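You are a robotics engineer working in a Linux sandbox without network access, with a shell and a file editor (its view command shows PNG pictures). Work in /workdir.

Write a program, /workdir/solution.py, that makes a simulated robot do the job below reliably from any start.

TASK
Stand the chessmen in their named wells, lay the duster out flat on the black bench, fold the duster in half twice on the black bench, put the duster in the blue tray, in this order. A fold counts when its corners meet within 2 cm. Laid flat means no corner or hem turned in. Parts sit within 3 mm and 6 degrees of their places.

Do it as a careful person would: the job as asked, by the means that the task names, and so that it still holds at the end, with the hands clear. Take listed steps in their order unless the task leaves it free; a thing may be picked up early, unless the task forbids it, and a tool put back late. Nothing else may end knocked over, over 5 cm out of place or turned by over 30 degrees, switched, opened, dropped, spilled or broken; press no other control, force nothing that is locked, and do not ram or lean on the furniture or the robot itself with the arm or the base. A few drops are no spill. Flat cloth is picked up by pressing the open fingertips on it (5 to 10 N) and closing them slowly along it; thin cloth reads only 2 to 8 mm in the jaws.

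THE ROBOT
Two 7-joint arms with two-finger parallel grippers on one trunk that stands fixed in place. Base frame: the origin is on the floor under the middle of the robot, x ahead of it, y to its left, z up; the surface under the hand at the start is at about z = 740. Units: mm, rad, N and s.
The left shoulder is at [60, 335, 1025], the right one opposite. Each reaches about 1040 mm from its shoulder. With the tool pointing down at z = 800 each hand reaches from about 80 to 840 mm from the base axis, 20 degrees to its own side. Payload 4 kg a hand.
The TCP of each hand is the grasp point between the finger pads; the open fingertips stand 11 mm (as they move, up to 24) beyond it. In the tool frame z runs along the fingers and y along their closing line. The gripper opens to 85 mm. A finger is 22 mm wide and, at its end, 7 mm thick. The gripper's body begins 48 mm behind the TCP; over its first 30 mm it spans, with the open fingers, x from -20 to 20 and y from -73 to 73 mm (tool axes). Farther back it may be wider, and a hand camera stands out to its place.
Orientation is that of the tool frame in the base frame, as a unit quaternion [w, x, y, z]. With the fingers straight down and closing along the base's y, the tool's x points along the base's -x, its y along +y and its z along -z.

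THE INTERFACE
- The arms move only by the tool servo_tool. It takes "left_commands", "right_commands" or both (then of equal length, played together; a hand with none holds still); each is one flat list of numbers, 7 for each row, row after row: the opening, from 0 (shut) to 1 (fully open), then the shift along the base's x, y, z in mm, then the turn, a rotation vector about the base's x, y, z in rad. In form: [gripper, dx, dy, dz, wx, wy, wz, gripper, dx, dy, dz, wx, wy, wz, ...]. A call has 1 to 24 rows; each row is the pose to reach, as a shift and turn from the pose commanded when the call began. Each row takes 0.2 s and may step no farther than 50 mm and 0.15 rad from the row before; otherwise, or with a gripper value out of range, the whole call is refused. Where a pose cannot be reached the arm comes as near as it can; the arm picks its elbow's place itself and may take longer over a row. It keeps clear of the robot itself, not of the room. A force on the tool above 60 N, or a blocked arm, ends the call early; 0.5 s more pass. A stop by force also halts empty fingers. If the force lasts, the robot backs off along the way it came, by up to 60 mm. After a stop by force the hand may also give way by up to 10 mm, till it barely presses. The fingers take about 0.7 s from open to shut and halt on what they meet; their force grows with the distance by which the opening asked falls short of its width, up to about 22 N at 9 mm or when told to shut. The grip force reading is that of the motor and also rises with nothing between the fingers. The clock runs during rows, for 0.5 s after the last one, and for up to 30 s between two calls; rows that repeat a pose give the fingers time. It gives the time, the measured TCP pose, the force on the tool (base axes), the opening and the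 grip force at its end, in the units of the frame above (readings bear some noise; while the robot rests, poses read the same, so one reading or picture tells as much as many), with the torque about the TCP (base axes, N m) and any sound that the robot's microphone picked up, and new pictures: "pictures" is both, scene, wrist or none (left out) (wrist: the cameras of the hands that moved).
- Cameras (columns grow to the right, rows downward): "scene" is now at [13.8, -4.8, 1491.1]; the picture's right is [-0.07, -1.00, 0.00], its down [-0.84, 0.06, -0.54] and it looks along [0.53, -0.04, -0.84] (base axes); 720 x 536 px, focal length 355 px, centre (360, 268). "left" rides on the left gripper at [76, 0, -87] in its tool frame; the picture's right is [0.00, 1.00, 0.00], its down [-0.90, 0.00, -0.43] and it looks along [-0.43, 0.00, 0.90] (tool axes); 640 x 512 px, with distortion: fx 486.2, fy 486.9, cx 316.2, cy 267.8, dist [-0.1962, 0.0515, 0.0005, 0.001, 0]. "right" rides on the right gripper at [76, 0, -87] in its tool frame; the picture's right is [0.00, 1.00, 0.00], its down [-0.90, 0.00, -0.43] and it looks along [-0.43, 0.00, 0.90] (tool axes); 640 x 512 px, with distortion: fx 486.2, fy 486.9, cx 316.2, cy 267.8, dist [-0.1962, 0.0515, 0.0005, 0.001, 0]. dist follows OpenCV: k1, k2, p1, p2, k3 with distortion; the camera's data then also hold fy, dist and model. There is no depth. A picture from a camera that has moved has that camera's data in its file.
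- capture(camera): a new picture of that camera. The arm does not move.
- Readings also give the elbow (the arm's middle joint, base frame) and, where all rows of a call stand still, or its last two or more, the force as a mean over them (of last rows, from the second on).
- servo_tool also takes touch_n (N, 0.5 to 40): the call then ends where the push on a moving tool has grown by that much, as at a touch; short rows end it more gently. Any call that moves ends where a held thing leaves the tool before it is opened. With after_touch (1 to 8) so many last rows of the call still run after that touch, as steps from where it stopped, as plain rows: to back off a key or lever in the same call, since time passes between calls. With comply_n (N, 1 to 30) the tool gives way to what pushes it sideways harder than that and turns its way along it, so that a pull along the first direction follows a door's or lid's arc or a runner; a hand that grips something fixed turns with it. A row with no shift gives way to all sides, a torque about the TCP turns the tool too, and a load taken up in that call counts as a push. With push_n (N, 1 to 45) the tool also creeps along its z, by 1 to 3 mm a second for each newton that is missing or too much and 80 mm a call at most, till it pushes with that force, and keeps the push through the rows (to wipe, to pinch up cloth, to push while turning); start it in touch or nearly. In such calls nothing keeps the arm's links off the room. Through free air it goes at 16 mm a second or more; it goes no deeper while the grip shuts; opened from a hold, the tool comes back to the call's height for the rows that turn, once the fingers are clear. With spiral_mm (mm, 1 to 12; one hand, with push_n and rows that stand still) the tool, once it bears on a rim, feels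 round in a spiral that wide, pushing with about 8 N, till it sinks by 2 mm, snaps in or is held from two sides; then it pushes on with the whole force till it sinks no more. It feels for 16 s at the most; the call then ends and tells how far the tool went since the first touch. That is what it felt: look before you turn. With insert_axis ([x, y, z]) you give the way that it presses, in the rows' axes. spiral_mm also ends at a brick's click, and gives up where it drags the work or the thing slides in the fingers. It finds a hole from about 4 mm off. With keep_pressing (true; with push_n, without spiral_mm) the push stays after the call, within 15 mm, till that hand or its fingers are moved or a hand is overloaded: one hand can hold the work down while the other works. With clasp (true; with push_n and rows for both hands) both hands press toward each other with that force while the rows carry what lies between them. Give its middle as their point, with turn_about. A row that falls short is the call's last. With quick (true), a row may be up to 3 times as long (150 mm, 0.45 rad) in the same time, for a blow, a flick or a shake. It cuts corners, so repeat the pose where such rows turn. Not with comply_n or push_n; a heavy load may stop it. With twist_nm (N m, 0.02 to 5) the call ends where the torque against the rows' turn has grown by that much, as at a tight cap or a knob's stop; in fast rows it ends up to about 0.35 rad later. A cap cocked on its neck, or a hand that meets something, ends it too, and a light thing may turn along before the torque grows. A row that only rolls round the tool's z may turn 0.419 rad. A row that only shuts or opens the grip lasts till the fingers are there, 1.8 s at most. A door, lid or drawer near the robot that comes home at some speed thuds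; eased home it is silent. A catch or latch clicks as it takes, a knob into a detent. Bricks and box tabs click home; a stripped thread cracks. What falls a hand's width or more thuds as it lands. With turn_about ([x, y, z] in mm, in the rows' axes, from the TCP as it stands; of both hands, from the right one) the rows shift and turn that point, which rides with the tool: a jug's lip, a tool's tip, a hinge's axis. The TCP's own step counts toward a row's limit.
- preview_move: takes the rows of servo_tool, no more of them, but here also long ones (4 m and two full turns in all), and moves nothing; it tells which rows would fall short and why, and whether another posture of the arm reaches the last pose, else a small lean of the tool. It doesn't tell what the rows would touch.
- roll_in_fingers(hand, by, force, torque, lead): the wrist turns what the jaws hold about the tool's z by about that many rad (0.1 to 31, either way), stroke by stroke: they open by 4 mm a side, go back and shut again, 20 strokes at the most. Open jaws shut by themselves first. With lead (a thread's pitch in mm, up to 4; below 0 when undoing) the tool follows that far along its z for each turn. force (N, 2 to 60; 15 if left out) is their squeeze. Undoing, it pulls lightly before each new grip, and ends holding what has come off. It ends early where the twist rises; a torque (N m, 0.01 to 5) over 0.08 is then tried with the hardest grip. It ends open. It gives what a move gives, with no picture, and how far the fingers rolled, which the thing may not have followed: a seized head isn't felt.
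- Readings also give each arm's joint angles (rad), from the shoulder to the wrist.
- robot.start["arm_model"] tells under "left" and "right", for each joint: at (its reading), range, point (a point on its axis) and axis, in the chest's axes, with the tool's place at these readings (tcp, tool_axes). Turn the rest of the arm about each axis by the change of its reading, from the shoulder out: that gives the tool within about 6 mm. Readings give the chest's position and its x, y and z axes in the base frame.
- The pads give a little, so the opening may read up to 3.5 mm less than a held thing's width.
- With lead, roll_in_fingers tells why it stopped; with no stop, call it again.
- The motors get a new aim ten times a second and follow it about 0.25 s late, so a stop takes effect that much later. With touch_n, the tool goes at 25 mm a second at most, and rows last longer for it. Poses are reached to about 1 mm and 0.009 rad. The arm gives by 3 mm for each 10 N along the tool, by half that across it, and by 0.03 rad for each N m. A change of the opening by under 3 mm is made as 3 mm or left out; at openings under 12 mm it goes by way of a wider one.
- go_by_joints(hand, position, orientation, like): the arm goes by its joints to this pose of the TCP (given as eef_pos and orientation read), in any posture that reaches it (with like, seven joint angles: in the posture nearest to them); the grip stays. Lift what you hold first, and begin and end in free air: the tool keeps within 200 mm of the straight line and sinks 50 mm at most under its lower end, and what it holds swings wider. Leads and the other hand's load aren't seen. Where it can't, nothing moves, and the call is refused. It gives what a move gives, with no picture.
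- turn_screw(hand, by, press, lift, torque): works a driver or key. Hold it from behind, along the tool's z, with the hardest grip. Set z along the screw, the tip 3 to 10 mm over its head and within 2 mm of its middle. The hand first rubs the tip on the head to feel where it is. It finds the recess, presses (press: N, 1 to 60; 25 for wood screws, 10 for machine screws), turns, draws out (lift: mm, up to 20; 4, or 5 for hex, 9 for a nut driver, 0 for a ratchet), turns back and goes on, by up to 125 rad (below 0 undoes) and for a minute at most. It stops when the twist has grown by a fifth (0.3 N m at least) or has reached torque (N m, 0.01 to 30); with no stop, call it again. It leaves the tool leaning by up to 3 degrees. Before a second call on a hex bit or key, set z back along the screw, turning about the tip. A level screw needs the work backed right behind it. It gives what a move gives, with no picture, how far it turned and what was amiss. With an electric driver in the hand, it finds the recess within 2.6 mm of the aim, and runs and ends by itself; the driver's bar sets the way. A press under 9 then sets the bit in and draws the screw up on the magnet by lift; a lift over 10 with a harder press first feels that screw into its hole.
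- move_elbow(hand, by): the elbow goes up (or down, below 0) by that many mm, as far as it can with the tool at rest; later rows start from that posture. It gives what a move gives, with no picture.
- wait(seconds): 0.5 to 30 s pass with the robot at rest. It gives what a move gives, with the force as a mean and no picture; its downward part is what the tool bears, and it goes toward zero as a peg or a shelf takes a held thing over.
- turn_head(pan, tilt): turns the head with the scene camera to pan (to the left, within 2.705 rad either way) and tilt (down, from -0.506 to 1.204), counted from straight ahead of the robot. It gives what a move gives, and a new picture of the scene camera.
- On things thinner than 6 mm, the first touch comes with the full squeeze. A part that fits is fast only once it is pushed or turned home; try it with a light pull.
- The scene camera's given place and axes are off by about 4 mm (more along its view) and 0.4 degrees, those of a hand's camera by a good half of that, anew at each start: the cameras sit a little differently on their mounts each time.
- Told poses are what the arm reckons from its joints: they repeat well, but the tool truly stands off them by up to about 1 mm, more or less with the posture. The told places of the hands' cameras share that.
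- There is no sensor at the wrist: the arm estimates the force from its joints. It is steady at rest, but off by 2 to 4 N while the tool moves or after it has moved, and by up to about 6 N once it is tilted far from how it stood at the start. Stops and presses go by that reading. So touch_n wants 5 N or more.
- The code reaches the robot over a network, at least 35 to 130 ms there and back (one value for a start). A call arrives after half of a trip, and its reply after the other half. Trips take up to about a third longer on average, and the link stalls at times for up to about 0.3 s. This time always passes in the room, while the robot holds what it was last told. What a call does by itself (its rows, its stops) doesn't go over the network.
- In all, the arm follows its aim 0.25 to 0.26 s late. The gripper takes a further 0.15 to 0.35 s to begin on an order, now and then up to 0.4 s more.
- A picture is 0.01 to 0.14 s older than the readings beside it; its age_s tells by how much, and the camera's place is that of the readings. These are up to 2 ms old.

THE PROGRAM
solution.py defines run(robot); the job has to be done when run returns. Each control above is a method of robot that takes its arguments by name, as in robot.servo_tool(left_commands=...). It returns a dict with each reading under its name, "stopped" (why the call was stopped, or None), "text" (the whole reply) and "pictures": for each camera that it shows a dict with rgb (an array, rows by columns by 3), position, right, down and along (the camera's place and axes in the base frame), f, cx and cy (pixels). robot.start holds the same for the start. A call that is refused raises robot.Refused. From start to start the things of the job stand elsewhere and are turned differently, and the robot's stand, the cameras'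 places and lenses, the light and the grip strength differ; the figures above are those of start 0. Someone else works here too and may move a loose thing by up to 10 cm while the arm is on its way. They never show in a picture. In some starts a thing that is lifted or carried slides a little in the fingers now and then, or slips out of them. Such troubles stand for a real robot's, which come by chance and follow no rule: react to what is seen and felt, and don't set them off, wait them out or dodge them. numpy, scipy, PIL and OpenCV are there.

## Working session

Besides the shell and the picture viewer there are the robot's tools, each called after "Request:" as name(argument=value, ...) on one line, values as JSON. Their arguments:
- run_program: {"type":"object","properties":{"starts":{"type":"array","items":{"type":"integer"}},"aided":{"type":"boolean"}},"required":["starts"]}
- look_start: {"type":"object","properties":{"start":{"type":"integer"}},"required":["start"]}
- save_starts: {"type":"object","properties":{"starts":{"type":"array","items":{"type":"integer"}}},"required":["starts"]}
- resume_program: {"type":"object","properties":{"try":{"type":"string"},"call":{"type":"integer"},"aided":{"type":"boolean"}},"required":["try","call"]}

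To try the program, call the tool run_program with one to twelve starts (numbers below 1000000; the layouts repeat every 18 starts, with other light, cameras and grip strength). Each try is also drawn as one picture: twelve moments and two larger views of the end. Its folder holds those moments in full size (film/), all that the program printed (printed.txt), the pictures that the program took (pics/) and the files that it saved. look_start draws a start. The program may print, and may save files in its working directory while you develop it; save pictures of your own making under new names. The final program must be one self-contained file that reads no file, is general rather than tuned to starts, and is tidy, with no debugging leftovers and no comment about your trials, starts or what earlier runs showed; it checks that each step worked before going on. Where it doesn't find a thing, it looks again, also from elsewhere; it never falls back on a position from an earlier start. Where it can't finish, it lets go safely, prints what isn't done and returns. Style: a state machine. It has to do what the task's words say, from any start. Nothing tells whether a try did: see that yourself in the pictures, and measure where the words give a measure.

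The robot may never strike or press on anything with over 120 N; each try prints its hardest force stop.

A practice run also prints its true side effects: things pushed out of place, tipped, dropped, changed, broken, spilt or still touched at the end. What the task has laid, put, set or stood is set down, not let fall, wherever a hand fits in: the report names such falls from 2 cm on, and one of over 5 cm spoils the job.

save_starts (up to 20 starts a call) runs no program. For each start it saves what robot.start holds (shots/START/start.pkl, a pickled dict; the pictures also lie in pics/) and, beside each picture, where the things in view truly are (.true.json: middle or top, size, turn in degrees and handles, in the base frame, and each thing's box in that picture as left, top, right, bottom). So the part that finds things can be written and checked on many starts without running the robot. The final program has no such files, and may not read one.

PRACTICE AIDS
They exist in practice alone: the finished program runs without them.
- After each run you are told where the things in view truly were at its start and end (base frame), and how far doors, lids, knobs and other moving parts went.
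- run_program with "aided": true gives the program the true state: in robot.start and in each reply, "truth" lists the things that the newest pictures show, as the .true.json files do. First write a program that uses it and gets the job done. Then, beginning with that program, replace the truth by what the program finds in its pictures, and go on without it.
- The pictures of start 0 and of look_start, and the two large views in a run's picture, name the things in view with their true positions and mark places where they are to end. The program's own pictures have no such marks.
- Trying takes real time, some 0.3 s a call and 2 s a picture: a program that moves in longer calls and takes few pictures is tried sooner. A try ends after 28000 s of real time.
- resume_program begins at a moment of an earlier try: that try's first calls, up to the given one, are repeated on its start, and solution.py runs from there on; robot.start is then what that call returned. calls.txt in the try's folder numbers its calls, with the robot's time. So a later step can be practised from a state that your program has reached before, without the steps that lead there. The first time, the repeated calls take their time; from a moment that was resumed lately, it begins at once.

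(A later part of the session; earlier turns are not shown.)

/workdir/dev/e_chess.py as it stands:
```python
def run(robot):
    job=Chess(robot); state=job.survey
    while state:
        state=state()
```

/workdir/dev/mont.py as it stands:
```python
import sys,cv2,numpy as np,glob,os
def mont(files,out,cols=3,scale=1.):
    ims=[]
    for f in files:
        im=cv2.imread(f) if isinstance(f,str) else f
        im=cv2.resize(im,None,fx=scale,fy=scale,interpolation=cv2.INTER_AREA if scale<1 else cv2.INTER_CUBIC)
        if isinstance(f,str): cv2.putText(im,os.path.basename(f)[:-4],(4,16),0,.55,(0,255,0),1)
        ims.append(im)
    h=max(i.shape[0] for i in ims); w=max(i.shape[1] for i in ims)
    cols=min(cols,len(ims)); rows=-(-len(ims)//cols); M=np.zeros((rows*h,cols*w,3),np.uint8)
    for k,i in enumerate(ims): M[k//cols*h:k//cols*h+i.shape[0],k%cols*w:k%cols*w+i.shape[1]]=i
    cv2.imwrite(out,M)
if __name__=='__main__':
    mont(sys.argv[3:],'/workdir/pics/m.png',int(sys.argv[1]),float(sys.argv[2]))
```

```bash
cd /workdir; cat src/e_chess.py src/f_stand.py
```

```text
# ---------------------------------------------------------------- chessmen

def turned(*profile):
    """A convex turned part from (radius, height) pairs."""
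    ring = heading(np.arange(28) * np.pi / 14).T
    return np.concatenate([at_height(radius * ring, z) for radius, z in profile])


def block(xs, ys, zs):
    return np.array(list(itertools.product(xs, ys, zs)), float)


def slab(half_thickness, *outline):
    return np.array([(x, y, z) for x, z in outline for y in (-half_thickness, half_thickness)])


def ball(radius, centre):
    angles = np.linspace(0.3, np.pi - 0.3, 5)
    return turned(*zip(radius * np.sin(angles), radius * np.cos(angles))) + centre


def around(part, count):
    return [part @ turn_z(2 * np.pi * k / count).T for k in range(count)]


def shaft(collar):
    return [turned((12.6, 0), (14, 1.5), (14, 9), (9.3, 16)), turned((9.3, 16), (7.1, 22)),
            turned((7.1, 22), (6.7, collar)), turned((10.3, collar), (10.3, collar + 3))]


class Kind:
    """A kind of chessman: its shape, and where the fingertips go to hold it."""

    def __init__(self, name, count, parts, tip_height, width, facets):
        self.name, self.count, self.parts = name, count, parts
        self.tip_height, self.width = tip_height, width
        self.facets = facets  # how many equivalent ways it can face; 0 for any
        self.points = np.concatenate(parts)
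        self.height = self.points[:, 2].max()


KINDS = {kind.name: kind for kind in (
    Kind('KING', 1, [*shaft(54), turned((7.3, 57), (11.1, 72), (6, 75)),
                     block((-2.2, 2.2), (-2.2, 2.2), (75, 92)),
                     block((-6.5, 6.5), (-2.2, 2.2), (82.5, 87))], 48, 22, 0),
    Kind('QUEEN', 1, [*shaft(50), turned((7.3, 53), (11.1, 68), (4, 71.5)), ball(3.3, (0, 0, 74.5)),
                      turned((11, 69), (10.3, 71))], 44, 22, 0),
    Kind('BISHOP', 2, [*shaft(39), turned((5.2, 42), (8.2, 49), (7.2, 55), (2, 63))], 31, 20.6, 0),
    Kind('KNIGHT', 2, [turned((12.6, 0), (14, 1.5), (14, 9), (10, 15)),
                       slab(7, (8, 15), (-8.5, 15), (-10.3, 36), (-6, 52), (0, 58)),
                       slab(6, (0, 53), (4, 53.5), (16.2, 42), (15, 36.5), (11.5, 34), (0, 39))],
         32, 14, 1),
    Kind('ROOK', 2, [turned((12.6, 0), (14, 1.5), (14, 9), (9.7, 15)), turned((9.7, 15), (8.5, 36)),
                     turned((8.5, 36), (11.2, 40), (11.2, 47)),
                     *around(block((7, 11), (-3.2, 3.2), (47, 52)), 4)], 33, 22.4, 0))}


class Man:
    """A chessman; `position` is the middle of its foot, and it faces along its frame's x."""

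    def __init__(self, kind, position, frame):
        self.kind, self.position, self.frame = kind, np.array(position, float), frame
        self.misfit = np.inf

    @property
    def upright(self):
        return self.frame[2, 2] > 0.95

    @property
    def facing(self):
        return bearing(self.frame[:, 0])

    def place(self, points):
        return self.position + np.asarray(points, float) @ self.frame.T

    @property
    def parts(self):
        return [self.place(part) for part in self.kind.parts]

    @property
    def middle(self):
        return self.place([0, 0, self.kind.height / 2])

    def moved(self, shift, rotvec):
        return Man(self.kind, self.position + shift, turn(rotvec) @ self.frame)

    def rim(self, view):
        """Points of its own frame that make up its outline in this view."""
        hulls, points = [], []
        for part in self.kind.parts:
            pixels = view.project(self.place(part))
            order = cv2.convexHull(pixels.astype(np.float32), returnPoints=False)[:, 0]
            corners, following = pixels[order], np.roll(pixels[order], -1, 0)
            lengths = np.linalg.norm(following - corners, axis=1) + 1e-9
            normals = (following - corners)[:, ::-1] * [1, -1] / lengths[:, None]
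            normals *= np.sign(np.sum(normals * (corners - corners.mean(0))))
            hulls.append((normals, np.sum(normals * corners, 1)))
            marks = np.append(0, np.cumsum(lengths))
            spots = np.linspace(0, marks[-1], int(np.clip(marks[-1] / 2.5, 8, 120)), endpoint=False)
            loop = part[np.append(order, order[0])]
            points.append(np.stack([np.interp(spots, marks, c) for c in loop.T], 1))
        points = np.concatenate(points)
        pixels = view.project(self.place(points))
        depth = np.min([(pixels @ normals.T - offsets).max(1) for normals, offsets in hulls], 0)
        return points[depth > -0.25]


class RedView:
    """A view with the outline of everything red in it; `hidden` marks what covers the scene."""

    def __init__(self, view, hidden=None):
        self.view, self.mask = view, red_mask(view)
        self.distance = signed_distance(self.mask)
        self.clear = ~grow(~view.valid if hidden is None else hidden | ~view.valid, 3)

    def gaps(self, points):
        """How far points stand outside the red outline, in mm."""
        scale = np.linalg.norm(points - self.view.position, axis=1) / self.view.f
        return self.view.sample(self.distance, points) * scale


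def fit_man(man, red_views, freedom, rounds=3, stiffness=0.0):
    """Fits a chessman to red outlines. `freedom` has a row (shift, turn) for each way it may move."""
    freedom = np.asarray(freedom, float)
    total = np.zeros(len(freedom))
    for softness in np.geomspace(2.5, 0.5, rounds):
        rims = [man.rim(red.view) for red in red_views]
        whole = sum(map(len, rims))
        rims = [rim[red.view.sample(red.clear, man.place(rim)) > 0.99]
                for red, rim in zip(red_views, rims)]
        if sum(map(len, rims)) < max(0.3 * whole, 20):
            man.misfit = np.inf
            return man

        def gaps(amounts):
            trial = man.moved(*np.split(amounts @ freedom, 2))
            return np.concatenate([red.gaps(trial.place(rim)) for red, rim in zip(red_views, rims)])

        amounts = np.zeros(len(freedom))
        for _ in range(6):
            now = gaps(amounts)
            slopes = np.stack([gaps(amounts + e) - gaps(amounts - e)
                               for e in 0.25 * np.eye(len(freedom))], 1) / 0.5
            weighted = slopes.T / (1 + (now / softness) ** 2)
            hold = np.diag(np.broadcast_to(stiffness, len(freedom)))
            amounts -= np.linalg.solve(weighted @ slopes + hold + 0.3 * np.eye(len(freedom)),
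                                       weighted @ now + hold @ (total + amounts))
        misfit = np.minimum(np.abs(gaps(amounts)), 3.0).mean()
        total += amounts
        man = man.moved(*np.split(amounts @ freedom, 2))
        man.misfit = misfit
    return man


SLIDING = [[1, 0, 0, 0, 0, 0], [0, 1, 0, 0, 0, 0], [0, 0, 0, 0, 0, 0.07]]


def standing_men(red, pixels, kinds, floor=BENCH_Z):
    """Fits of each kind, standing, to a red blob; the best first."""
    spots = red.view.on_plane(pixels, floor + 4)[:, :2]
    nadir = red.view.position[:2]
    ranges = np.linalg.norm(spots - nadir, axis=1)
    near_end = spots[ranges < ranges.min() + 26].mean(0)
    fits = []
    for kind in kinds:
        for facing in np.arange(0, 2 * np.pi, np.pi / 4) if kind.name == 'KNIGHT' else [0.0]:
            man = Man(kind, at_height(near_end, floor), turn_z(facing))
            fits.append(fit_man(man, [red], SLIDING))
    return sorted(fits, key=lambda man: man.misfit)


# ---------------------------------------------------------------- the stand and the tray

STAND_TOP = BENCH_Z + 24.0
WELLS = np.array([(x, y) for y in (36.0, -20.0) for x in (-75.0, -25.0, 25.0, 75.0)])
WELL_RADIUS = 14.5
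WELL_FLOOR = STAND_TOP - 8.0
LABEL_BELOW_WELL = 22.7
TRAY_FLOOR = BENCH_Z + 4.0


def edge_model(half, rounding, holes=()):
    """Points on a plate's outline and on the rims of its holes, with normals that leave the top."""
    ring = heading(np.arange(24) * np.pi / 12).T
    points = [hole + WELL_RADIUS * ring for hole in holes]
    normals = [-ring] * len(holes)
    for normal in heading(np.arange(4) * np.pi / 2).T.round():
        reach = abs(half @ left_of(normal)) - rounding
        along = np.arange(-reach, reach + 1, 5.0)[:, None] * left_of(normal)
        points.append(normal * half + along)
        normals.append(np.tile(normal, (len(along), 1)))
    points = np.concatenate(points)
    return points, np.concatenate(normals), np.arange(len(points)) < len(ring) * len(holes)


class Plate:
    """A rectangular thing on the bench."""
    half = top = edges = None

    def __init__(self, x, y, yaw):
        self.pose = np.array([x, y, yaw], float)
        self.centre, self.yaw = self.pose[:2], yaw
        self.axes = turn_z(yaw)[:2, :2]
        self.support = 0.0

    def place(self, points, z=None):
        return at_height(self.centre + np.asarray(points, float) @ self.axes.T, z or self.top)

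    def local(self, points):
        return (np.asarray(points, float)[..., :2] - self.centre) @ self.axes

    def distance(self, points):
        return np.linalg.norm(np.maximum(np.abs(self.local(points)) - self.half, 0), axis=-1)

    @property
    def solid(self):
        corners = self.half * [(1, 1), (1, -1), (-1, -1), (-1, 1)]
        return np.concatenate([self.place(corners), self.place(corners, BENCH_Z)])


class Stand(Plate):
    half, top = np.array([105.0, 60.0]), STAND_TOP
    edges = edge_model(half, 5, WELLS)

    @staticmethod
    def shade(view):
        return channels(view).mean(0)


class Tray(Plate):
    half, top = np.array([110.0, 110.0]), BENCH_Z + 21.0
    edges = edge_model(half, 25)

    @staticmethod
    def shade(view):
        r, _, b = channels(view)
        return np.maximum(b - r, 0)


def search_tray(view):
    """The tray's rough pose from the largest blue patch."""
    found = blobs(blue_mask(view), 400)
    if not found:
        return None
    centre, sides, angle = cv2.minAreaRect(view.on_plane(found[0], BENCH_Z + 12)[:, :2].astype(np.float32))
    return Tray(*centre, wrap(np.radians(angle), np.pi / 2)) if 180 < max(sides) < 290 else None


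def search_stand(view, hidden, low, high):
    """The best match of a pale plate with wells on the dark bench, and its strength."""
    plan = Plan(np.subtract(low, 130), np.add(high, 130), 3.0)
    pale = paleness(view)
    known = view.valid & ~hidden & ~grow(yellow_mask(view) | red_mask(view), 1)
    dark = np.percentile(pale[known], 35)
    picture = plan.of(view, np.where(known, np.clip(pale - dark - 0.35, -0.35, 0.6), 0), STAND_TOP)
    grid = Plan((-129, -129), (130, 130), 3.0).points
    best = (-np.inf, None)
    for yaw in np.radians(np.arange(0, 180, 4)):
        gap = Stand(0, 0, yaw).distance(grid)
        inside, ring = gap == 0, (gap > 3) & (gap < 24)
        template = (inside / inside.sum() - ring / ring.sum()).astype(np.float32)
        _, score, _, corner = cv2.minMaxLoc(cv2.matchTemplate(picture, template, cv2.TM_CCORR))
        if score > best[0]:
            best = (score, Stand(*(plan.places(corner) + 129), yaw))
    return best[1], best[0]


class PlateView:
    """Finds the edges of a plate's top in one view."""

    def __init__(self, kind, view, hidden):
        self.kind, self.view, self.shade = kind, view, kind.shade(view)
        self.clear = ~grow(~view.valid | hidden | red_mask(view) | yellow_mask(view), 3)
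        self.pixels, self.which = np.zeros((0, 2)), np.zeros(0, int)

    def find_edges(self, plate, reach):
        points, normals, on_hole = plate.edges
        offsets = np.arange(-reach - 1.5, reach + 1.51, 0.25)
        lines = plate.place(points[:, None] + offsets[:, None] * normals[:, None])
        profiles = self.view.sample(self.shade, lines)
        fall = -ndimage.gaussian_filter1d(profiles, 1.6, axis=1, order=1)[:, 5:-5] * 4
        rows, peak = np.arange(len(fall)), np.clip(fall.argmax(1), 1, fall.shape[1] - 2)
        before, top, after = (fall[rows, peak + k] for k in (-1, 0, 1))
        offset = offsets[5 + peak] + 0.125 * (before - after) / np.minimum(before + after - 2 * top, -1e-6)
        side_shows = ~on_hole & (np.sum((plate.local(self.view.position) - points) * normals, 1) > 0)
        usable = ~side_shows & (self.view.sample(self.clear, lines).min(1) > 0.99)
        good = usable & (top > 0.012 * profiles[:, :4].mean(1) + 1) & (top >= np.maximum(before, after))
        self.which = np.flatnonzero(good)
        self.pixels = self.view.project(plate.place(points[good] + offset[good, None] * normals[good]))
        return usable.sum()

    def gaps(self, pose, rise=0.0):
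        plate = self.kind(*pose)
        found = plate.local(self.view.on_plane(self.pixels, plate.top + rise))
        return np.sum((found - plate.edges[0][self.which]) * plate.edges[1][self.which], 1)

    def fit(self, plate, reaches=(7, 4, 2, 1.5), free_height=0.01):
        """Refines a plate's pose; its `support` is the share of its visible edges that fit."""
        for reach in reaches:
            usable = self.find_edges(plate, reach)
            if len(self.which) < 30:
                return self.kind(*plate.pose)
            fit = least_squares(lambda p: np.append(self.gaps(p[:3], p[3]), 0.3 * p[3] / free_height),
                                [*plate.pose, 0], loss='cauchy', f_scale=reach / 4,
                                x_scale=[1, 1, 0.01, free_height])
            plate = self.kind(*fit.x[:3])
            self.view.position = self.view.position - fit.x[3] * UP
        plate.support = np.sum(np.abs(fit.fun[:-1]) < 0.7) / max(usable, 60)
        return plate

    def locate(self, guess, free_height=0.01):
        """Tries the guess both ways round, since only the holes tell them apart."""
        position, fits = self.view.position, []
        for half_turn in (0, np.pi):
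            fits.append(self.fit(self.kind(*guess.centre, guess.yaw + half_turn), free_height=free_height))
            self.view.position = position
        return self.fit(max(fits, key=lambda plate: plate.support), (5, 3, 1.5), free_height)


def calibrate_camera(plate_views, plate):
    """The hand camera's mounting error and the plate's pose that agree with all the views."""
    spread = np.array([2.5] * 3 + [0.005] * 3)

    def gaps(p):
        for seen in plate_views:
            seen.view.correct(p[3:])
        return np.concatenate([seen.gaps(p[:3]) for seen in plate_views] + [2 * p[3:] / spread])

    fit = least_squares(gaps, [*plate.pose, *np.zeros(6)], loss='soft_l1', f_scale=0.7,
                        x_scale=[1, 1, 0.01, *spread])
    return fit.x[3:], type(plate)(*fit.x[:3]), np.median(np.abs(gaps(fit.x)))


def word_picture(ink):
    """The inked part of a picture, brought to a standard size and contrast."""
    solid = ink > 0.45 * ink.max()
    rows = np.flatnonzero(solid.sum(1) >= 0.25 * solid.sum(1).max())
    columns = np.flatnonzero(solid[rows].any(0))
    word = cv2.resize(ink[rows[0]:rows[-1] + 1, columns[0]:columns[-1] + 1], (72, 14),
                      interpolation=cv2.INTER_AREA)
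    word = cv2.GaussianBlur(word, (0, 0), 1.3)
    return unit((word - word.mean()).ravel())


def printed_word(word):
    ink = np.zeros((80, 400), np.uint8)
    cv2.putText(ink, word, (10, 62), cv2.FONT_HERSHEY_SIMPLEX, 2, 255, 6)
    return word_picture(ink.astype(np.float32))


def read_labels(stand_views, stand):
    """The name under each well, and the weakest match among them."""
    names = [kind.name for kind in KINDS.values() for _ in range(kind.count)]
    words = np.array([printed_word(name) for name in names])
    strip = np.stack(np.meshgrid(np.arange(-22, 22, 0.25), np.arange(5.5, -5.5, -0.25)), -1)
    matches = np.zeros((len(WELLS), len(names)))
    for row, well in zip(matches, WELLS):
        points = stand.place(strip + well - [0, LABEL_BELOW_WELL])
        readings = []
        for seen in stand_views:
            if seen.view.sample(seen.clear, points).min() > 0.99:
                grey = seen.view.sample(seen.shade, points)
                readings.append(words @ word_picture(np.maximum(np.percentile(grey, 75) - grey, 1e-3)))
        if readings:
            row[:] = np.mean(readings, 0)
    wells, chosen = linear_sum_assignment(-matches)
    return [names[k] for k in chosen], matches[wells, chosen].min()
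```

```bash
cd /workdir; cat runs/020_start2/log.txt | cut -c1-220 | head -90; ls runs/020_start2; python3 dev/mont.py 4 1 runs/020_start2/scan*.png && echo ok
```

```text
survey [537.0, 357.0, 0.5] spots [[315.2, 585.8], [287.7, 456.4], [381.7, 555.0], [268.5, 339.9], [385.4, 294.4], [323.9, 349.3], [495.1, 539.9], [383.0, 383.1]] leaflet [[766.2, 135.0], [745.8, 569.0]]
calib view [532.6, 347.4] 207.51 1.0
calib view [537.2, 345.0] 207.53 1.0
calib view [539.6, 349.7] 207.49 1.0
calib view [534.9, 352.1] 207.53 1.0
calib [-2.22, 0.82, 6.01] [0.02, 0.09, 0.03] [536.1, 348.5] 207.51 gap 0.09 ['BISHOP', 'QUEEN', 'KING', 'BISHOP', 'ROOK', 'KNIGHT', 'KNIGHT', 'ROOK'] 0.87
tray view [442.3, -282.7, 0.0] 1.0 140
tray view [440.7, -277.4, 0.0] 1.0 122
tray view [435.6, -277.9, 0.0] 1.0 140
tray view [436.7, -283.5, 0.0] 1.0 122
tray [2.1, -1.6, -0.2] [-2.6, 2.9, -0.2] [438.9, -280.6, 0.0] 0.11
lane [458.9, -0.6, 0.0]
scan 0 area 0.15 true 0.22 [[603.0, 106.0, 741.0], [564.0, 43.0, 741.0], [525.0, 126.0, 773.0], [602.0, 208.0, 741.0]] t 69.4 rt 46.84
   tip [578.3, 26.2] 10.5 [0.02, 1.21, 1.75, 9.93, 0.13] 
   tip [526.4, 237.7] 11.43 [0.36, 0.0, 0.83, 16.62, 0.15] 
   tip [593.1, 257.8] 11.63 [-0.36, 0.9, 0.75, 12.53, 0.21] 
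   tip [557.9, 170.5] 11.9 [0.41, 0.0, 0.92, 19.61, 0.13] 
   tip [558.6, 30.0] 11.99 [0.03, 3.04, 2.01, 9.05, 0.15] 
   tip [535.2, 246.1] 12.84 [-0.72, 0.0, 1.88, 11.96, 0.12] 
 pair [593.1, 257.8] 11.63 [578.3, 26.2] 10.5 trail -1.0 cost 20.08
  pinched left [569.8, 238.9] 1.9 29.8
  pinched right [568.9, 54.7] 3.6 30.0
  stretch 159.12 227.11 True [-2.0, -4.1, 0.1] [-1.2, 0.8, 2.1] 1.9 3.6
  hanging [[348.0, -102.0, 938.0], [328.0, -148.0, 1097.0], [293.0, 70.0, 1057.0], [365.0, 152.0, 1021.0]] 1.9 3.6
scan 1 area 0.38 true 0.4 [[439.0, -119.0, 745.0], [556.0, -184.0, 760.0], [509.0, 73.0, 746.0], [539.0, 133.0, 741.0]] t 122.6 rt 165.51
   tip [444.4, -117.9] 2.46 [0.16, 0.0, 0.4, 1.62, 0.01] true
   tip [605.3, 123.4] 5.77 [-0.02, 0.0, 0.95, 3.65, 0.06] 
   tip [519.7, 128.6] 6.38 [0.61, 0.0, 0.77, 3.53, 0.02] 
   tip [542.1, 140.9] 7.19 [0.72, 0.31, 0.68, 4.75, 0.02] 
   tip [583.5, -152.7] 9.15 [0.06, 0.75, 0.56, 14.79, 0.12] 
   tip [591.7, -92.4] 10.62 [0.09, 0.0, 1.93, 19.15, 0.07] 
 pair [519.7, 128.6] 6.38 [444.4, -117.9] 2.46 trail 1.0 cost 6.17
  pinched left [543.6, 110.5] 2.4 8.2
  pinched right [467.3, -103.6] 1.9 29.6
  stretch 195.36 202.1 True [0.0, -3.7, 1.7] [1.1, 0.5, 0.7] 2.4 1.9
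  hanging [[557.0, -122.0, 1110.0], [648.0, -69.0, 870.0], [685.0, 30.0, 1084.0], [556.0, 109.0, 1084.0]] 2.4 1.9
scan 2 area 0.64 true 0.68 [[322.0, -129.0, 745.0], [598.0, -65.0, 743.0], [435.0, 178.0, 741.0], [347.0, 131.0, 741.0]] t 174.7 rt 255.28
   tip [593.7, -63.6] 4.05 [-0.18, 0.74, 0.41, 2.69, 0.03] true
   tip [324.8, -128.0] 4.56 [-0.1, 0.0, 0.91, 2.35, 0.04] true
   tip [429.8, 169.5] 5.06 [-0.04, 1.45, 0.6, 4.15, 0.03] 
   tip [324.3, 110.0] 9.05 [-0.21, 0.0, 3.1, 5.99, 0.04] 
   tip [330.3, 120.8] 10.9 [0.09, 0.0, 3.03, 10.5, 0.1] 
   tip [413.1, 136.7] 11.11 [0.37, 2.36, 1.62, 17.9, 0.02] 
 pair [324.8, -128.0] 4.56 [593.7, -63.6] 4.05 trail 1.0 cost 7.33
  pinched left [343.6, -108.6] 1.9 29.8
  pinched right [568.5, -53.9] 0.0 23.9
scan 3 area 0.35 true 0.43 [[291.0, 17.0, 741.0], [564.0, -57.0, 774.0], [648.0, -38.0, 743.0], [513.0, 58.0, 754.0]] t 228.8 rt 336.8
   tip [295.7, 16.0] 6.33 [0.21, 0.0, 1.01, 5.24, 0.03] true
   tip [472.0, 101.3] 8.91 [0.24, 0.39, 1.27, 10.27, 0.05] 
   tip [333.2, 24.6] 10.54 [0.22, 1.17, 1.0, 21.05, 0.06] 
   tip [555.3, 81.4] 10.73 [-0.62, 2.73, 0.58, 11.79, 0.05] 
   tip [561.2, 79.3] 10.86 [-0.51, 0.6, 1.59, 11.49, 0.06] 
   tip [595.0, 21.0] 10.95 [0.15, 1.16, 1.41, 10.75, 0.15] 
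 pair [561.2, 79.3] 10.86 [295.7, 16.0] 6.33 trail 1.0 cost 15.13
  pinched left [560.9, 49.3] 2.9 7.0
  pinched right [325.7, 18.1] 1.9 17.9
  stretch 213.94 264.2 True [1.5, -2.6, -1.2] [-1.3, 2.3, -0.7] 2.4 2.4
  hanging [[559.0, -151.0, 1106.0], [652.0, 110.0, 1079.0], [600.0, 169.0, 990.0], [605.0, 79.0, 993.0]] 2.4 1.9
scan 4 area 0.2 true 0.31 [[342.0, -167.0, 745.0], [440.0, 90.0, 749.0], [492.0, 194.0, 747.0], [447.0, 70.0, 751.0]] t 282.4 rt 432.37
   tip [456.6, 118.0] 7.66 [0.16, 1.33, 0.79, 11.65, 0.02] 
   tip [351.5, 128.1] 11.53 [-0.53, 2.42, 0.81, 12.03, 0.09] 
   tip [448.4, 58.4] 11.82 [1.03, 0.71, 1.15, 3.97, 0.21] 
   tip [346.0, 6.0] 13.34 [1.22, 0.0, 1.32, 18.69, 0.08] 
   tip [366.2, -85.2] 13.76 [-0.78, 4.2, 0.66, 9.28, 0.19] 
   tip [387.9, 137.5] 15.91 [1.01, 9.63, 2.26, 10.32, 0.06] 
 pair [456.6, 118.0] 7.66 [366.2, -85.2] 13.76 trail -1.0 cost 19.52
  pinched left [428.6, 107.3] 1.6 7.9
  pinched right [373.6, -56.2] 0.8 29.4
ERR the right hand did not arrive: stopped in row 3 (left hand): the held thing left the tool; the commanded pose is now the measured one
scan 5 area 0.16 true 0.27 [[436.0, -197.0, 750.0], [427.0, -140.0, 742.0], [516.0, -62.0, 756.0], [422.0, -113.0, 741.0]] t 328.2 rt 484.75
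   tip [452.0, -138.5] 6.77 [-0.21, 0.0, 0.45, 11.41, 0.03] 
   tip [504.3, -71.4] 7.77 [-0.57, 0.0, 0.31, 8.15, 0.05] 
   tip [344.4, -76.3] 8.42 [0.41, 0.0, 1.84, 3.68, 0.06] 
   tip [329.3, -117.0] 8.81 [0.52, 0.76, 0.61, 8.07, 0.06] 
   tip [354.7, -145.2] 11.19 [0.28, 0.0, 1.56, 21.58, 0.07] 
   tip [342.1, -160.7] 11.78 [-0.26, 1.83, 1.24, 15.96, 0.11] 
 pair [342.1, -160.7] 11.78 [504.3, -71.4] 7.77 trail -1.0 cost 19.3
ERR the left hand did not arrive: out of reach
scan 6 area 0.16 true 0.27 [[436.0, -197.0, 750.0], [427.0, -140.0, 742.0], [516.0, -62.0, 756.0], [422.0, -113.0, 741.0]] t 362.5 rt 503.6
   tip [452.0, -137.6] 6.98 [-0.24, 0.0, 0.53, 11.44, 0.02] 
   tip [504.2, -71.2] 7.45 [-0.55, 0.0, 0.17, 8.07, 0.04] 
   tip [343.9, -76.5] 8.27 [0.36, 0.0, 1.71, 3.8, 0.07] 
   tip [330.1, -120.9] 9.29 [0.66, 0.0, 0.6, 8.63, 0.07] 
   tip [355.1, -144.3] 10.91 [0.15, 0.84, 1.72, 21.26, 0.06] 
   tip [341.5, -157.9] 11.1 [-0.21, 0.0, 1.7, 14.92, 0.1] 
 pair [341.5, -157.9] 11.1 [504.2, -71.2] 7.45 trail -1.0 cost 18.3
ERR the left hand did not arrive: out of reach
scan 7 area 0.16 true 0.27 [[436.0, -197.0, 750.0], [427.0, -140.0, 742.0], [516.0, -62.0, 756.0], [422.0, -113.0, 741.0]] t 398.3 rt 523.31
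   tip [504.3, -71.0] 7.5 [-0.55, 0.81, 0.17, 7.39, 0.04] 
   tip [452.6, -137.8] 7.64 [-0.31, 0.61, 0.71, 10.7, 0.02] 
calls.txt
film
film.png
log.txt
pics
printed.txt
scan00.pkl
scan00.png
scan01.pkl
scan01.png
scan02.pkl
scan02.png
scan03.pkl
scan03.png
scan04.pkl
scan04.png
scan05.pkl
scan05.png
scan06.pkl
scan06.png
scan07.pkl
scan07.png
solution.py
ok
```

View /workdir/pics/m.png

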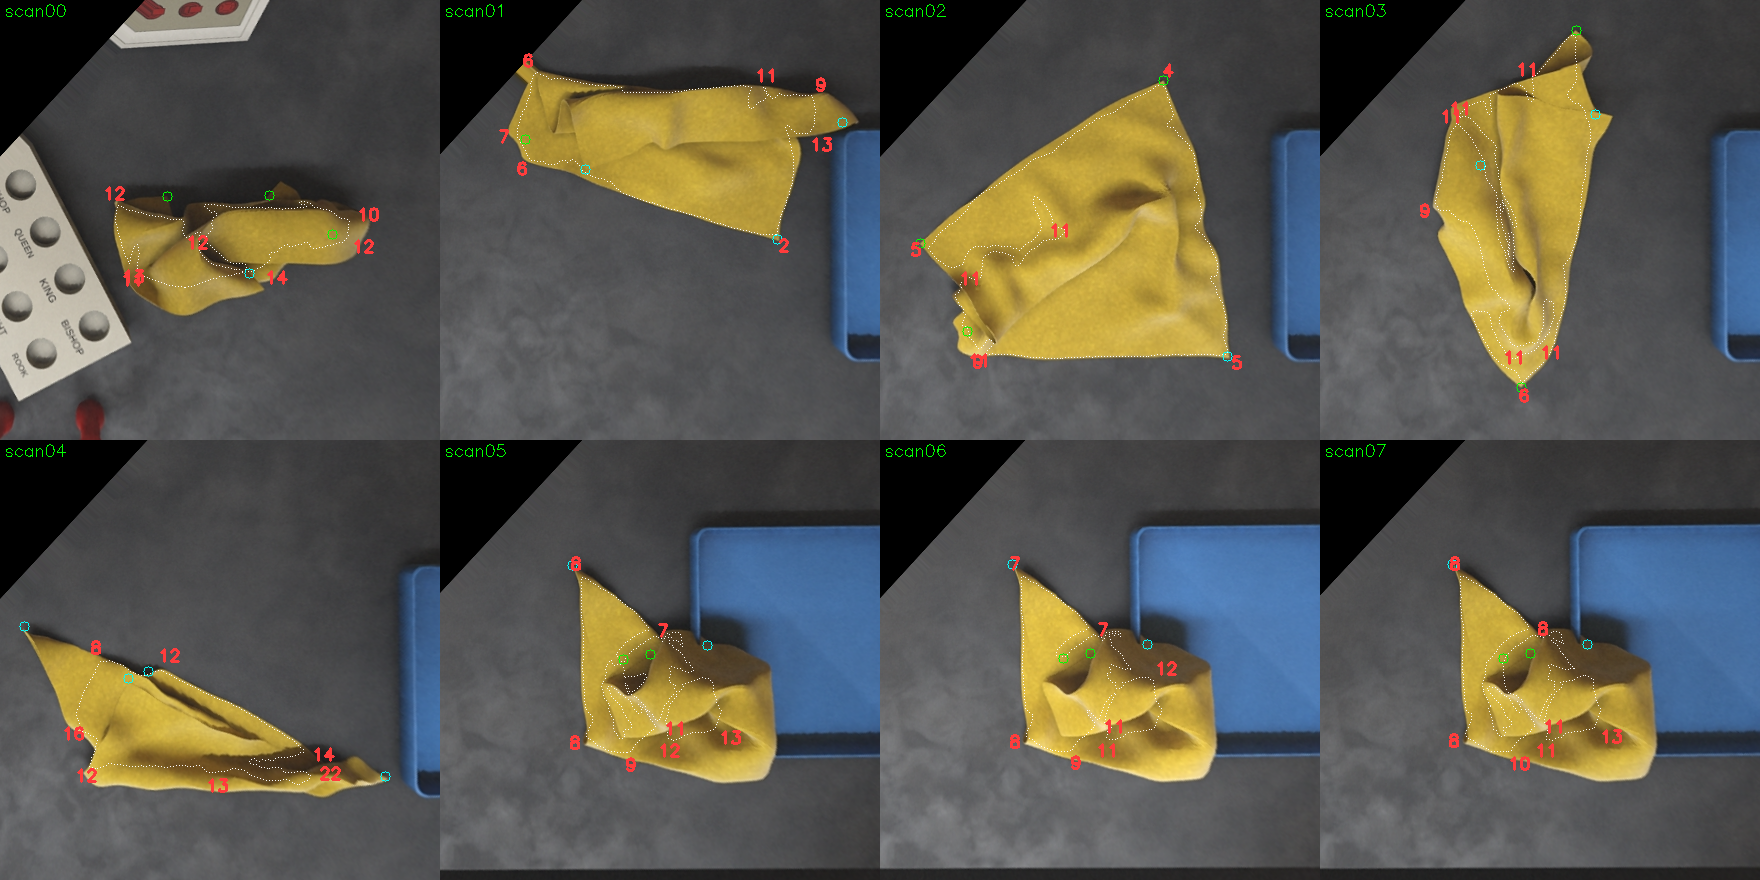

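```bash
cd /workdir; ls runs; cat dev/crops.py dev/mont.py; for r in runs/01[1-9]*; do echo $r $(ls $r/pics | grep png | tail -1) $(grep -c . $r/printed.txt) $(grep -o "open [0-9.]*" $r/printed.txt | tr '\n' ' '); done; python3 dev/mont.py 4 1 runs/020_start14/scan*.png && echo ok; grep -v tip runs/020_start14/log.txt | cut -c1-200 | tail -32
```

```text
002_start13
003_start0
004_start0
005_start2
006_start2
007_start2
008_start10
008_start2
008_start7
008_start9
009_start2
010_start2
010_start7
011_start14
011_start15
011_start2
011_start4
011_start6
011_start9
012_start7
013_start7
014_start7
015_start7
016_start7
017_start7
018_start7
019_start7
020_start14
020_start2
import sys; sys.path.insert(0,'/workdir/dev')
from lib import *
sheet([crop(f,out=int(sys.argv[2])) for f in sys.argv[3:]],int(sys.argv[1]))
import sys,cv2,numpy as np,glob,os
def mont(files,out,cols=3,scale=1.):
    ims=[]
    for f in files:
        im=cv2.imread(f) if isinstance(f,str) else f
        im=cv2.resize(im,None,fx=scale,fy=scale,interpolation=cv2.INTER_AREA if scale<1 else cv2.INTER_CUBIC)
        if isinstance(f,str): cv2.putText(im,os.path.basename(f)[:-4],(4,16),0,.55,(0,255,0),1)
        ims.append(im)
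    h=max(i.shape[0] for i in ims); w=max(i.shape[1] for i in ims)
    cols=min(cols,len(ims)); rows=-(-len(ims)//cols); M=np.zeros((rows*h,cols*w,3),np.uint8)
    for k,i in enumerate(ims): M[k//cols*h:k//cols*h+i.shape[0],k%cols*w:k%cols*w+i.shape[1]]=i
    cv2.imwrite(out,M)
if __name__=='__main__':
    mont(sys.argv[3:],'/workdir/pics/m.png',int(sys.argv[1]),float(sys.argv[2]))
runs/011_start14 061_right.png 26 open 0.27 open 0.27 open 0.29 open 0.13 open 0.13 open 0.29
runs/011_start15 060_right.png 26 open 0.22 open 0.22 open 0.15 open 0.14 open 0.3 open 0.3
runs/011_start2 006_scene.png 17 open 0.22
runs/011_start4 046_right.png 21 open 0.2 open 0.2 open 0.21
runs/011_start6 044_right.png 21 open 0.22 open 0.22 open 0.24
runs/011_start9 010_right.png 17 open 0.22
runs/012_start7 100_scene.png 9 open 0.51 open 0.52 open 0.48 open 0.46 open 0.44
runs/013_start7 064_scene.png 24 open 0.51 open 0.15 open 0.22
runs/014_start7 076_scene.png 48 open 0.71
runs/015_start7 083_scene.png 5 open 0.71 open 0.71
runs/016_start7 091_scene.png 6 open 0.71 open 0.16 open 0.49
runs/017_start7 116_right.png 14 open 0.71 open 0.67
runs/018_start7 090_scene.png 6 open 0.71 open 0.15 open 0.77
runs/019_start7 107_right.png 1 open 0.77
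ok
survey [516.0, 273.0, 2.6] spots [[299.7, 325.9], [238.5, 257.9], [275.3, 503.7], [558.2, 421.6], [276.6, 446.9], [289.6, 388.2], [430.8, 478.4], [332.6, 243.8]] leaflet [[697.7, 15.0], [726.3, 445.0]
calib view [532.2, 269.4] 329.64 1.0
calib view [529.8, 274.5] 329.56 1.0
calib view [525.1, 272.0] 329.57 1.0
calib view [526.9, 267.2] 329.49 1.0
calib [3.18, -3.15, 1.72] [0.0, -0.0, 0.15] [528.5, 270.7] 329.41 gap 0.1 ['BISHOP', 'QUEEN', 'KING', 'BISHOP', 'ROOK', 'KNIGHT', 'KNIGHT', 'ROOK'] 0.78
tray view [443.9, -327.8, 0.0] 1.0 140
tray view [439.2, -326.9, 0.0] 1.0 122
tray view [438.1, -331.5, 0.0] 1.0 140
tray view [442.4, -333.3, 0.0] 1.0 122
tray [1.1, -3.0, -1.7] [0.1, -0.2, 0.1] [441.1, -329.9, 0.0] 0.09
lane [461.1, -49.9, 0.0]
scan 0 area 0.11 true 0.27 [[526.0, 83.0, 742.0], [517.0, -7.0, 741.0], [399.0, 114.0, 742.0], [497.0, 204.0, 741.0]] t 69.6 rt 46.5
 single [497.0, 202.9] 3.92
  pinched right [493.5, 176.1] 2.1 4.3
ERR the left hand did not arrive: out of reach
ERR the left hand did not arrive: out of reach
ERR the left hand did not arrive: out of reach
ERR the left hand did not arrive: out of reach
ERR the left hand did not arrive: out of reach
ERR the left hand did not arrive: out of reach
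```

View /workdir/pics/m.png

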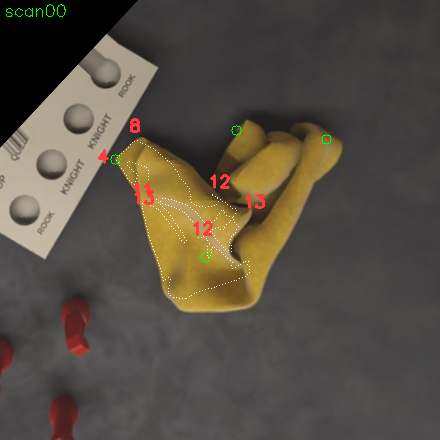

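```bash
cd /workdir; ls runs/018_start7/pics runs/019_start7/pics runs/017_start7/pics runs/014_start7/pics | grep png | tr '\n' ' '; cat runs/018_start7/printed.txt | cut -c1-250; tail -32 runs/018_start7/solution.py; cat dev/cl.py
```

```text
076_scene.png 074_scene.png 078_right.png 081_right.png 083_right.png 085_right.png 087_right.png 089_right.png 094_right.png 096_scene.png 100_right.png 103_right.png 105_right.png 107_right.png 110_right.png 112_right.png 116_right.png 074_scene.png 083_scene.png 090_scene.png 091_scene.png 092_scene.png 095_right.png 097_right.png 100_right.png 102_right.png 104_right.png 107_right.png duster [[500, -240, 741], [373, -248, 754], [385, -9, 741], [635, -20, 741]] open 0.71 top 772.0 t 132.1 rt 6
sides -1.0 1.0
press l z763.7 F7.2 | press r z764.0 F7.2 | shut l o2.4 g4 t2.2 | shut r o3.7 g4 t2.2 | up l o2.4 g4 | up r o1.7 g21 
duster [[645, -226, 1009], [650, -260, 823], [674, 9, 795], [674, -26, 1027]] open 0.15 top 1056.0 t 148.3 rt 36
rel [0.3, -0.3, 0.0] [0.2, -0.1, -1.2] None
duster [[347, -266, 741], [546, -227, 741], [575, 26, 752], [380, -4, 745]] open 0.77 top 759.0 t 161.3 rt 63
    b.play(paths)
def release(b,arms,opening=40,up=120):
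    for a in arms: a.grip=opening
    p={a:a.position for a in arms}
    b.servo({a:[[opening/85,0,0,0,0,0,0]] for a in arms}); log('rel',*[a.position-p[a] for a in arms],b.readings['stopped'])
    sync(b,{a:[(a.position+up*UP,a.frame)] for a in arms})
def clear(b):
    sync(b,{a:[(np.array([400,a.side*380.,1000]),easy_frame(a,np.array([400,a.side*380.,1000]),swing_and_yaw(a.frame)[1]))] for a in b.arms},45)
def two_lay(b,A,bisA,B,bisB,yc,xmid,inset=29,width=215,opening=38):
    L,R=b.arms; spec={}; final={}; hang={}
    n=-left_of(unit(A[:2]-B[:2])); sides={L:np.sign(bisA@n),R:np.sign(bisB@n)}
    d=1 if sides[L]+sides[R]>=0 else -1   # body ends on the d*x side
    for a,c,bis in ((L,A,bisA),(R,B,bisB)):
        goal=bearing([sides[a],-a.side*.6]); th=wrap(goal-bearing(bis)); xy=c[:2]+inset*bis
        y=best_yaw(a,at_height(xy,765),bearing(bis)+np.pi/2,th); spec[a]=(xy,y); final[a]=y+th
    log('sides',sides[L],sides[R])
    ok=pinch(b,spec,opening,inward={L:bisA*.5,R:bisB*.5})
    if not ok: release(b,b.arms); return False
    def at(a,s,z,w=width):
        p=np.array([xmid+d*(s-120),yc+a.side*w/2,z]); return p,easy_frame(a,p,final[a])
    sync(b,{a:[(a.position+100*UP,a.frame),at(a,150,1000,200),at(a,300,1060)] for a in b.arms}); truth(b)
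    sync(b,{a:[at(a,400,1005),at(a,300,945),at(a,100,790),at(a,0,768)] for a in b.arms},28)
    release(b,b.arms); clear(b); return True
def joints(b):
    for a in b.arms: log(a.name,a.position,a.reading('joint angles'),a.posture(a.position,a.frame)[:3],b.readings['text'][:0])
def run(robot):
    job=Workplace(robot); b=job.body; L,R=b.arms
    clear(b)
    m=head_mask(b); C=truth(b,cam=None)
    bis=[exposure(m,c)[1] for c in C]; bis[0]=unit([.92,.38])
    two_lay(b,C[3],bis[3],C[0],bis[0],-130,480)
    m=head_mask(b); C=truth(b,cam=None)

# ---- cloth experiments
PLAN=Plan((150,-560),(950,480),1.0)
_LOG=open('log.txt','w')
def flog(*a):
    print(*[np.round(v,1).tolist() if isinstance(v,np.ndarray) else (round(float(v),2) if isinstance(v,(float,np.floating)) else v) for v in a],file=_LOG,flush=True)
def easy_frame(arm,pos,yaw):
    out=unit(np.asarray(pos)[:2]-arm.shoulder[:2])
    for a in np.radians(np.arange(0,80,3)):
        for sg in (1,-1):
            f=turn(sg*a*np.cross(-UP,at_height(out,0)))@tool_frame(yaw)
            sp,bend,_,_=arm.posture(pos,f)
            if 270<sp<690 and .25<bend<1.9: return f
    return tool_frame(yaw)
def head_mask(b):
    v=b.aim_head((500,-80,740)); return PLAN.of(v,yellow_mask(v),742)>.5
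def exposure(mask,c):
    d=PLAN.points-c[:2]; r=np.linalg.norm(d,axis=2); disc=r<30
    m=mask&disc
    return m.sum()/disc.sum(), (unit(d[m].mean(0)) if m.any() else np.array([1.,0]))
def best_yaw(arm,pos,yaw,then=0.):
    c=[]
    for y in (yaw,yaw+np.pi):
        r=arm.posture(pos,tool_frame(y))[2]-np.pi
        c.append((max(abs(r),abs(r+then)),y))
    return min(c)[1]
def pinch(b,spec,opening=36,force=7,inward=None):
    """spec: {arm:(xy,yaw)}"""
    z=740+fingertip_reach(opening)
    for a in spec: a.grip=opening
    b.play({a:a.path([(at_height(xy,z+90),tool_frame(y))]) for a,(xy,y) in spec.items()})
    b.play({a:a.path([(at_height(xy,z+4),tool_frame(y))],25) for a,(xy,y) in spec.items()})
    b.servo({a:[[opening/85,0,0,0,0,0,0]]*8 for a in spec},push_n=force)
    out=[f"press {a.name[0]} z{a.position[2]:.1f} F{a.reading('contact_force')[2]:.1f}" for a in spec]; t0=b.readings['t']
    steps=list(np.arange(opening-9,14,-9))+[0]
    inward=inward or {a:np.zeros(2) for a in spec}
    b.servo({a:[[g/85,*(inward[a]*(opening-g)/2),0,0,0,0] for g in steps] for a in spec},push_n=force)
    for a in spec: a.grip=0
    out+=[f"shut {a.name[0]} o{a.opening:.1f} g{float(a.reading('grip_force')):.0f} t{b.readings['t']-t0:.1f}" for a in spec]
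    b.servo({a:[[0,0,0,k*8,0,0,0] for k in (1,2,3)] for a in spec})
    out+=[f"up {a.name[0]} o{a.opening:.1f} g{float(a.reading('grip_force')):.0f}" for a in spec]
    print(' | '.join(out),(b.readings['stopped'] or '')[:50],flush=True)
    return all(a.opening>0.4 for a in spec)
def shake(b,arms,d=(0,0,60),n=3):
    rows=[]
    for k in range(n): rows+=[[0,*d,0,0,0],[0,*(-np.array(d)),0,0,0]]
    rows+=[[0]*7]*3
    b.servo({a:rows for a in arms},quick=True)
def sync(b,ways,step=30):
    """ways: {arm:[(pos,frame)..]} played leg by leg with equal row counts"""
    arms=list(ways); paths={a:[] for a in arms}; cur={a:(a.position,a.frame) for a in arms}
    for k in range(len(ways[arms[0]])):
        n=1
        for a in arms:
            p,f=ways[a][k]; n=max(n,np.linalg.norm(p-cur[a][0])/step,np.linalg.norm(rotvec_of(f@cur[a][1].T))/.13)
        n=int(np.ceil(n))
        for a in arms:
            p,f=ways[a][k]; p0,f0=cur[a]; rv=rotvec_of(f@f0.T)
            paths[a]+=[(a.grip,p0+(p-p0)*t/n,turn(rv*t/n)@f0) for t in range(1,n+1)]; cur[a]=(np.array(p,float),f)
    b.play(paths)
def release(b,arms,opening=40,up=120):
    for a in arms: a.grip=opening
    p={a:a.position for a in arms}
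    b.servo({a:[[opening/85,0,0,0,0,0,0]] for a in arms}); log('rel',*[a.position-p[a] for a in arms],b.readings['stopped'])
    sync(b,{a:[(a.position+up*UP,a.frame)] for a in arms})
def clear(b):
    sync(b,{a:[(np.array([400,a.side*380.,1000]),easy_frame(a,np.array([400,a.side*380.,1000]),swing_and_yaw(a.frame)[1]))] for a in b.arms},45)
def two_lay(b,A,bisA,B,bisB,yc,xmid,inset=29,width=215,opening=38):
    L,R=b.arms; spec={}; final={}; hang={}
    n=-left_of(unit(A[:2]-B[:2])); sides={L:np.sign(bisA@n),R:np.sign(bisB@n)}
    d=1 if sides[L]+sides[R]>=0 else -1   # body ends on the d*x side
    for a,c,bis in ((L,A,bisA),(R,B,bisB)):
        goal=bearing([sides[a],-a.side*.6]); th=wrap(goal-bearing(bis)); xy=c[:2]+inset*bis
        y=best_yaw(a,at_height(xy,765),bearing(bis)+np.pi/2,th); spec[a]=(xy,y); final[a]=y+th
    log('sides',sides[L],sides[R])
    ok=pinch(b,spec,opening,inward={L:bisA*.5,R:bisB*.5})
    if not ok: release(b,b.arms); return False
    def at(a,s,z,w=width):
        p=np.array([xmid+d*(s-120),yc+a.side*w/2,z]); return p,easy_frame(a,p,final[a])
    sync(b,{a:[(a.position+100*UP,a.frame),at(a,150,1000,200),at(a,300,1060)] for a in b.arms}); truth(b)
    sync(b,{a:[at(a,400,1005),at(a,300,945),at(a,100,790),at(a,0,768)] for a in b.arms},28)
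    release(b,b.arms); clear(b); return True
def joints(b):
    for a in b.arms: log(a.name,a.position,a.reading('joint angles'),a.posture(a.position,a.frame)[:3],b.readings['text'][:0])
```

```bash
cd /workdir; python3 dev/crops.py 4 420 runs/014_start7/pics/076_scene.png runs/018_start7/pics/083_scene.png runs/018_start7/pics/090_scene.png runs/019_start7/pics/095_right.png runs/019_start7/pics/097_right.png runs/019_start7/pics/100_right.png runs/017_start7/pics/096_scene.png runs/017_start7/pics/116_right.png && echo ok
```

```text
ok
```

View /workdir/pics/m.png

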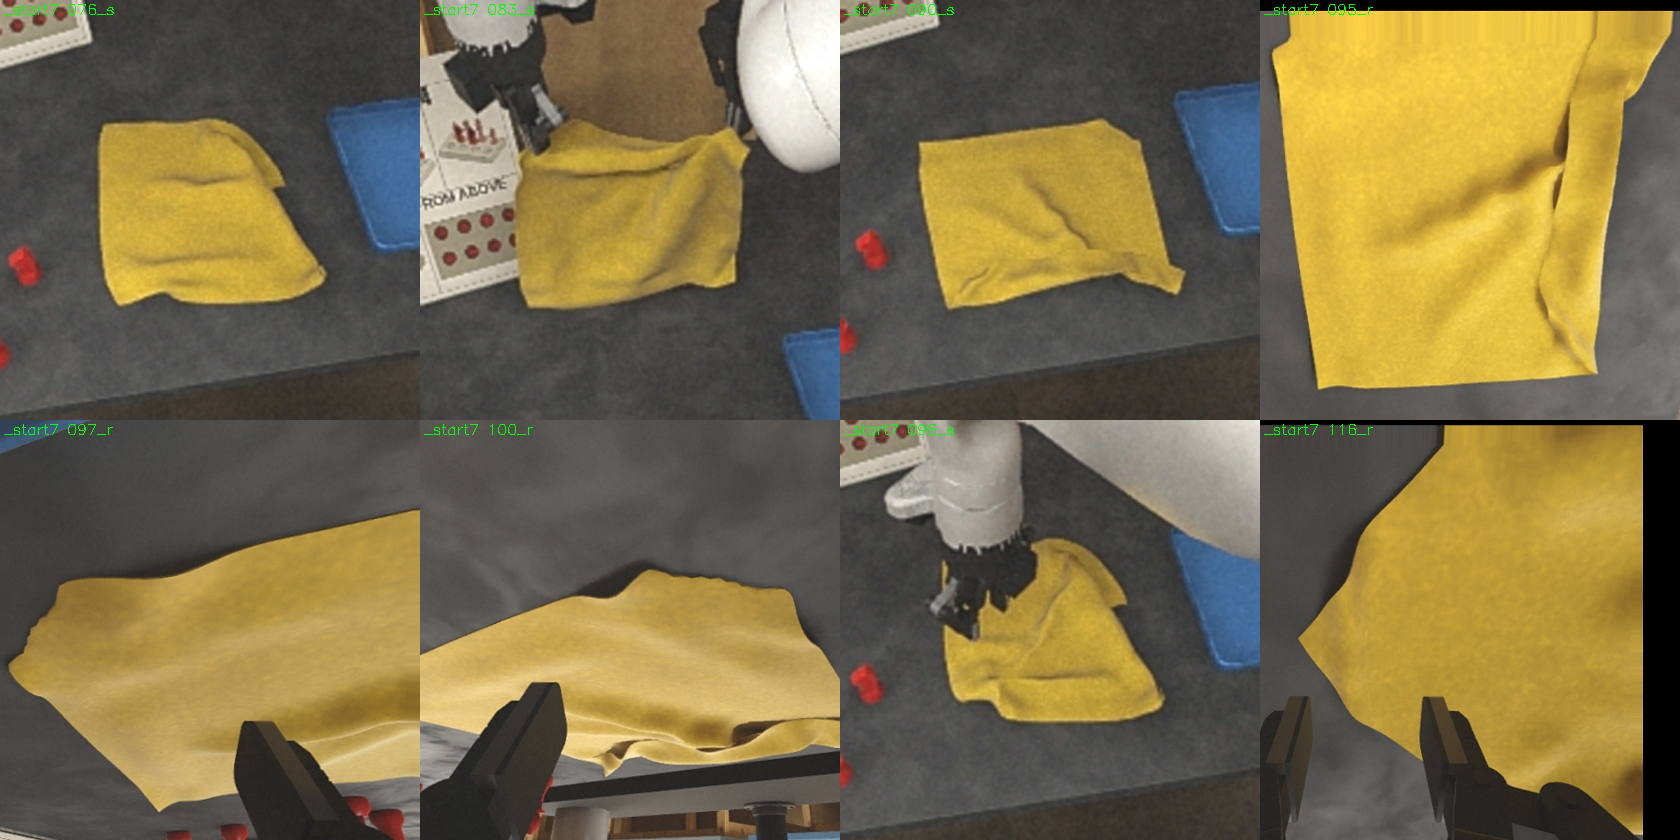

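```bash
cd /workdir; python3 - <<'E'
import pickle,numpy as np
s=pickle.load(open('shots/0/start.pkl','rb'))
m=s['arm_model']
for side in ('left','right'):
    a=m[side]; print(side,{k:v for k,v in a.items() if k!='joints'})
    for j in a['joints']: print('  ',j)
print(s.keys())
E
sed -n 1,60p runs/020_start14/calls.txt | cut -c1-150 | tail -32; cat runs/020_start14/printed.txt | cut -c1-420 | head -8
```

```text
left {'at': [0.02217, 0.15184, -0.35832, 1.55491, 0.05323, 1.44496, 2.75849], 'range': [[-3.05433, 3.05433], [-2.19911, 2.19911], [-3.05433, 3.05433], [0.03491, 2.53073], [-3.05433, 3.05433], [-2.04204, 2.04204], [-3.05433, 3.05433]], 'point': [[60.0, 330.0, -128.4], [60.1, 335.4, 0.0], [92.1, 341.0, 208.0], [121.5, 334.4, 416.3], [310.9, 251.1, 390.4], [408.3, 211.7, 377.0], [408.2, 211.5, 209.6]], 'axis': [[0.0, 0.0, -1.0], [0.0222, 0.9998, 0.0], [0.1511, -0.0033, 0.9885], [0.3673, 0.9286, -0.053], [0.92, -0.3711, -0.1259], [0.3741, 0.9274, -0.0002], [-0.0004, -0.0001, -1.0]], 'slides': [False, False, False, False, False, False, False], 'tcp': [408.1, 211.5, 67.5], 'tool_axes': [[-1.0, 0.0003, 0.0004], [0.0003, 1.0, -0.0001], [-0.0004, -0.0001, -1.0]]}
29 65.2 s capture
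30 69.6 s servo_tool
31 69.8 s capture
32 69.9 s capture
33 75.3 s servo_tool
34 77.7 s servo_tool
35 81.8 s servo_tool
36 83.2 s servo_tool
37 84.5 s servo_tool
38 86.7 s servo_tool
39 93.5 s servo_tool
40 95.0 s servo_tool
41 96.4 s servo_tool
42 99.9 s servo_tool
43 105.9 s servo_tool
44 110.6 s servo_tool
45 113.4 s servo_tool
46 115.6 s servo_tool
47 117.7 s servo_tool
48 119.3 s servo_tool
49 123.9 s servo_tool
50 125.2 s servo_tool
51 126.0 s servo_tool
52 127.2 s servo_tool
53 128.3 s servo_tool
54 132.5 s servo_tool
55 135.9 s servo_tool
56 137.0 s turn_head
57 141.9 s servo_tool
58 143.2 s servo_tool
59 144.0 s servo_tool
60 146.2 s servo_tool
short left [525.0, 62.9, 1060.2] [534.1, 28.4, 1059.6] [0.6, 0.5, 8.8] [3.1, -0.9, 1.6, 1.1, 0.9, 1.8, -1.7] 22]
right joints allow a turn about the tool's z of: [3.316, -2.967]
chest position: [0.2, -0.1, 1024.8]
chest axes: [[1.0, 0.0, 0.0], [0.0, 1.0, 0.0], [0.0, 0.0, 1.0]]
head pan, tilt: [-0.168, 0.995]
1 the left hand did not arrive: out of reach
short left [524.6, 64.0, 1059.2] [531.8, 39.7, 1059.6] [0.2, 0.6, 6.2] [3.1, -0.9, 1.6, 1.1, 0.9, 1.8, -1.8] 22]
right joints allow a turn about the tool's z of: [2.443, -5.236]Traceback (most recent call last):
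  File "<stdin>", line 6, in <module>
KeyError: 'joints'
```

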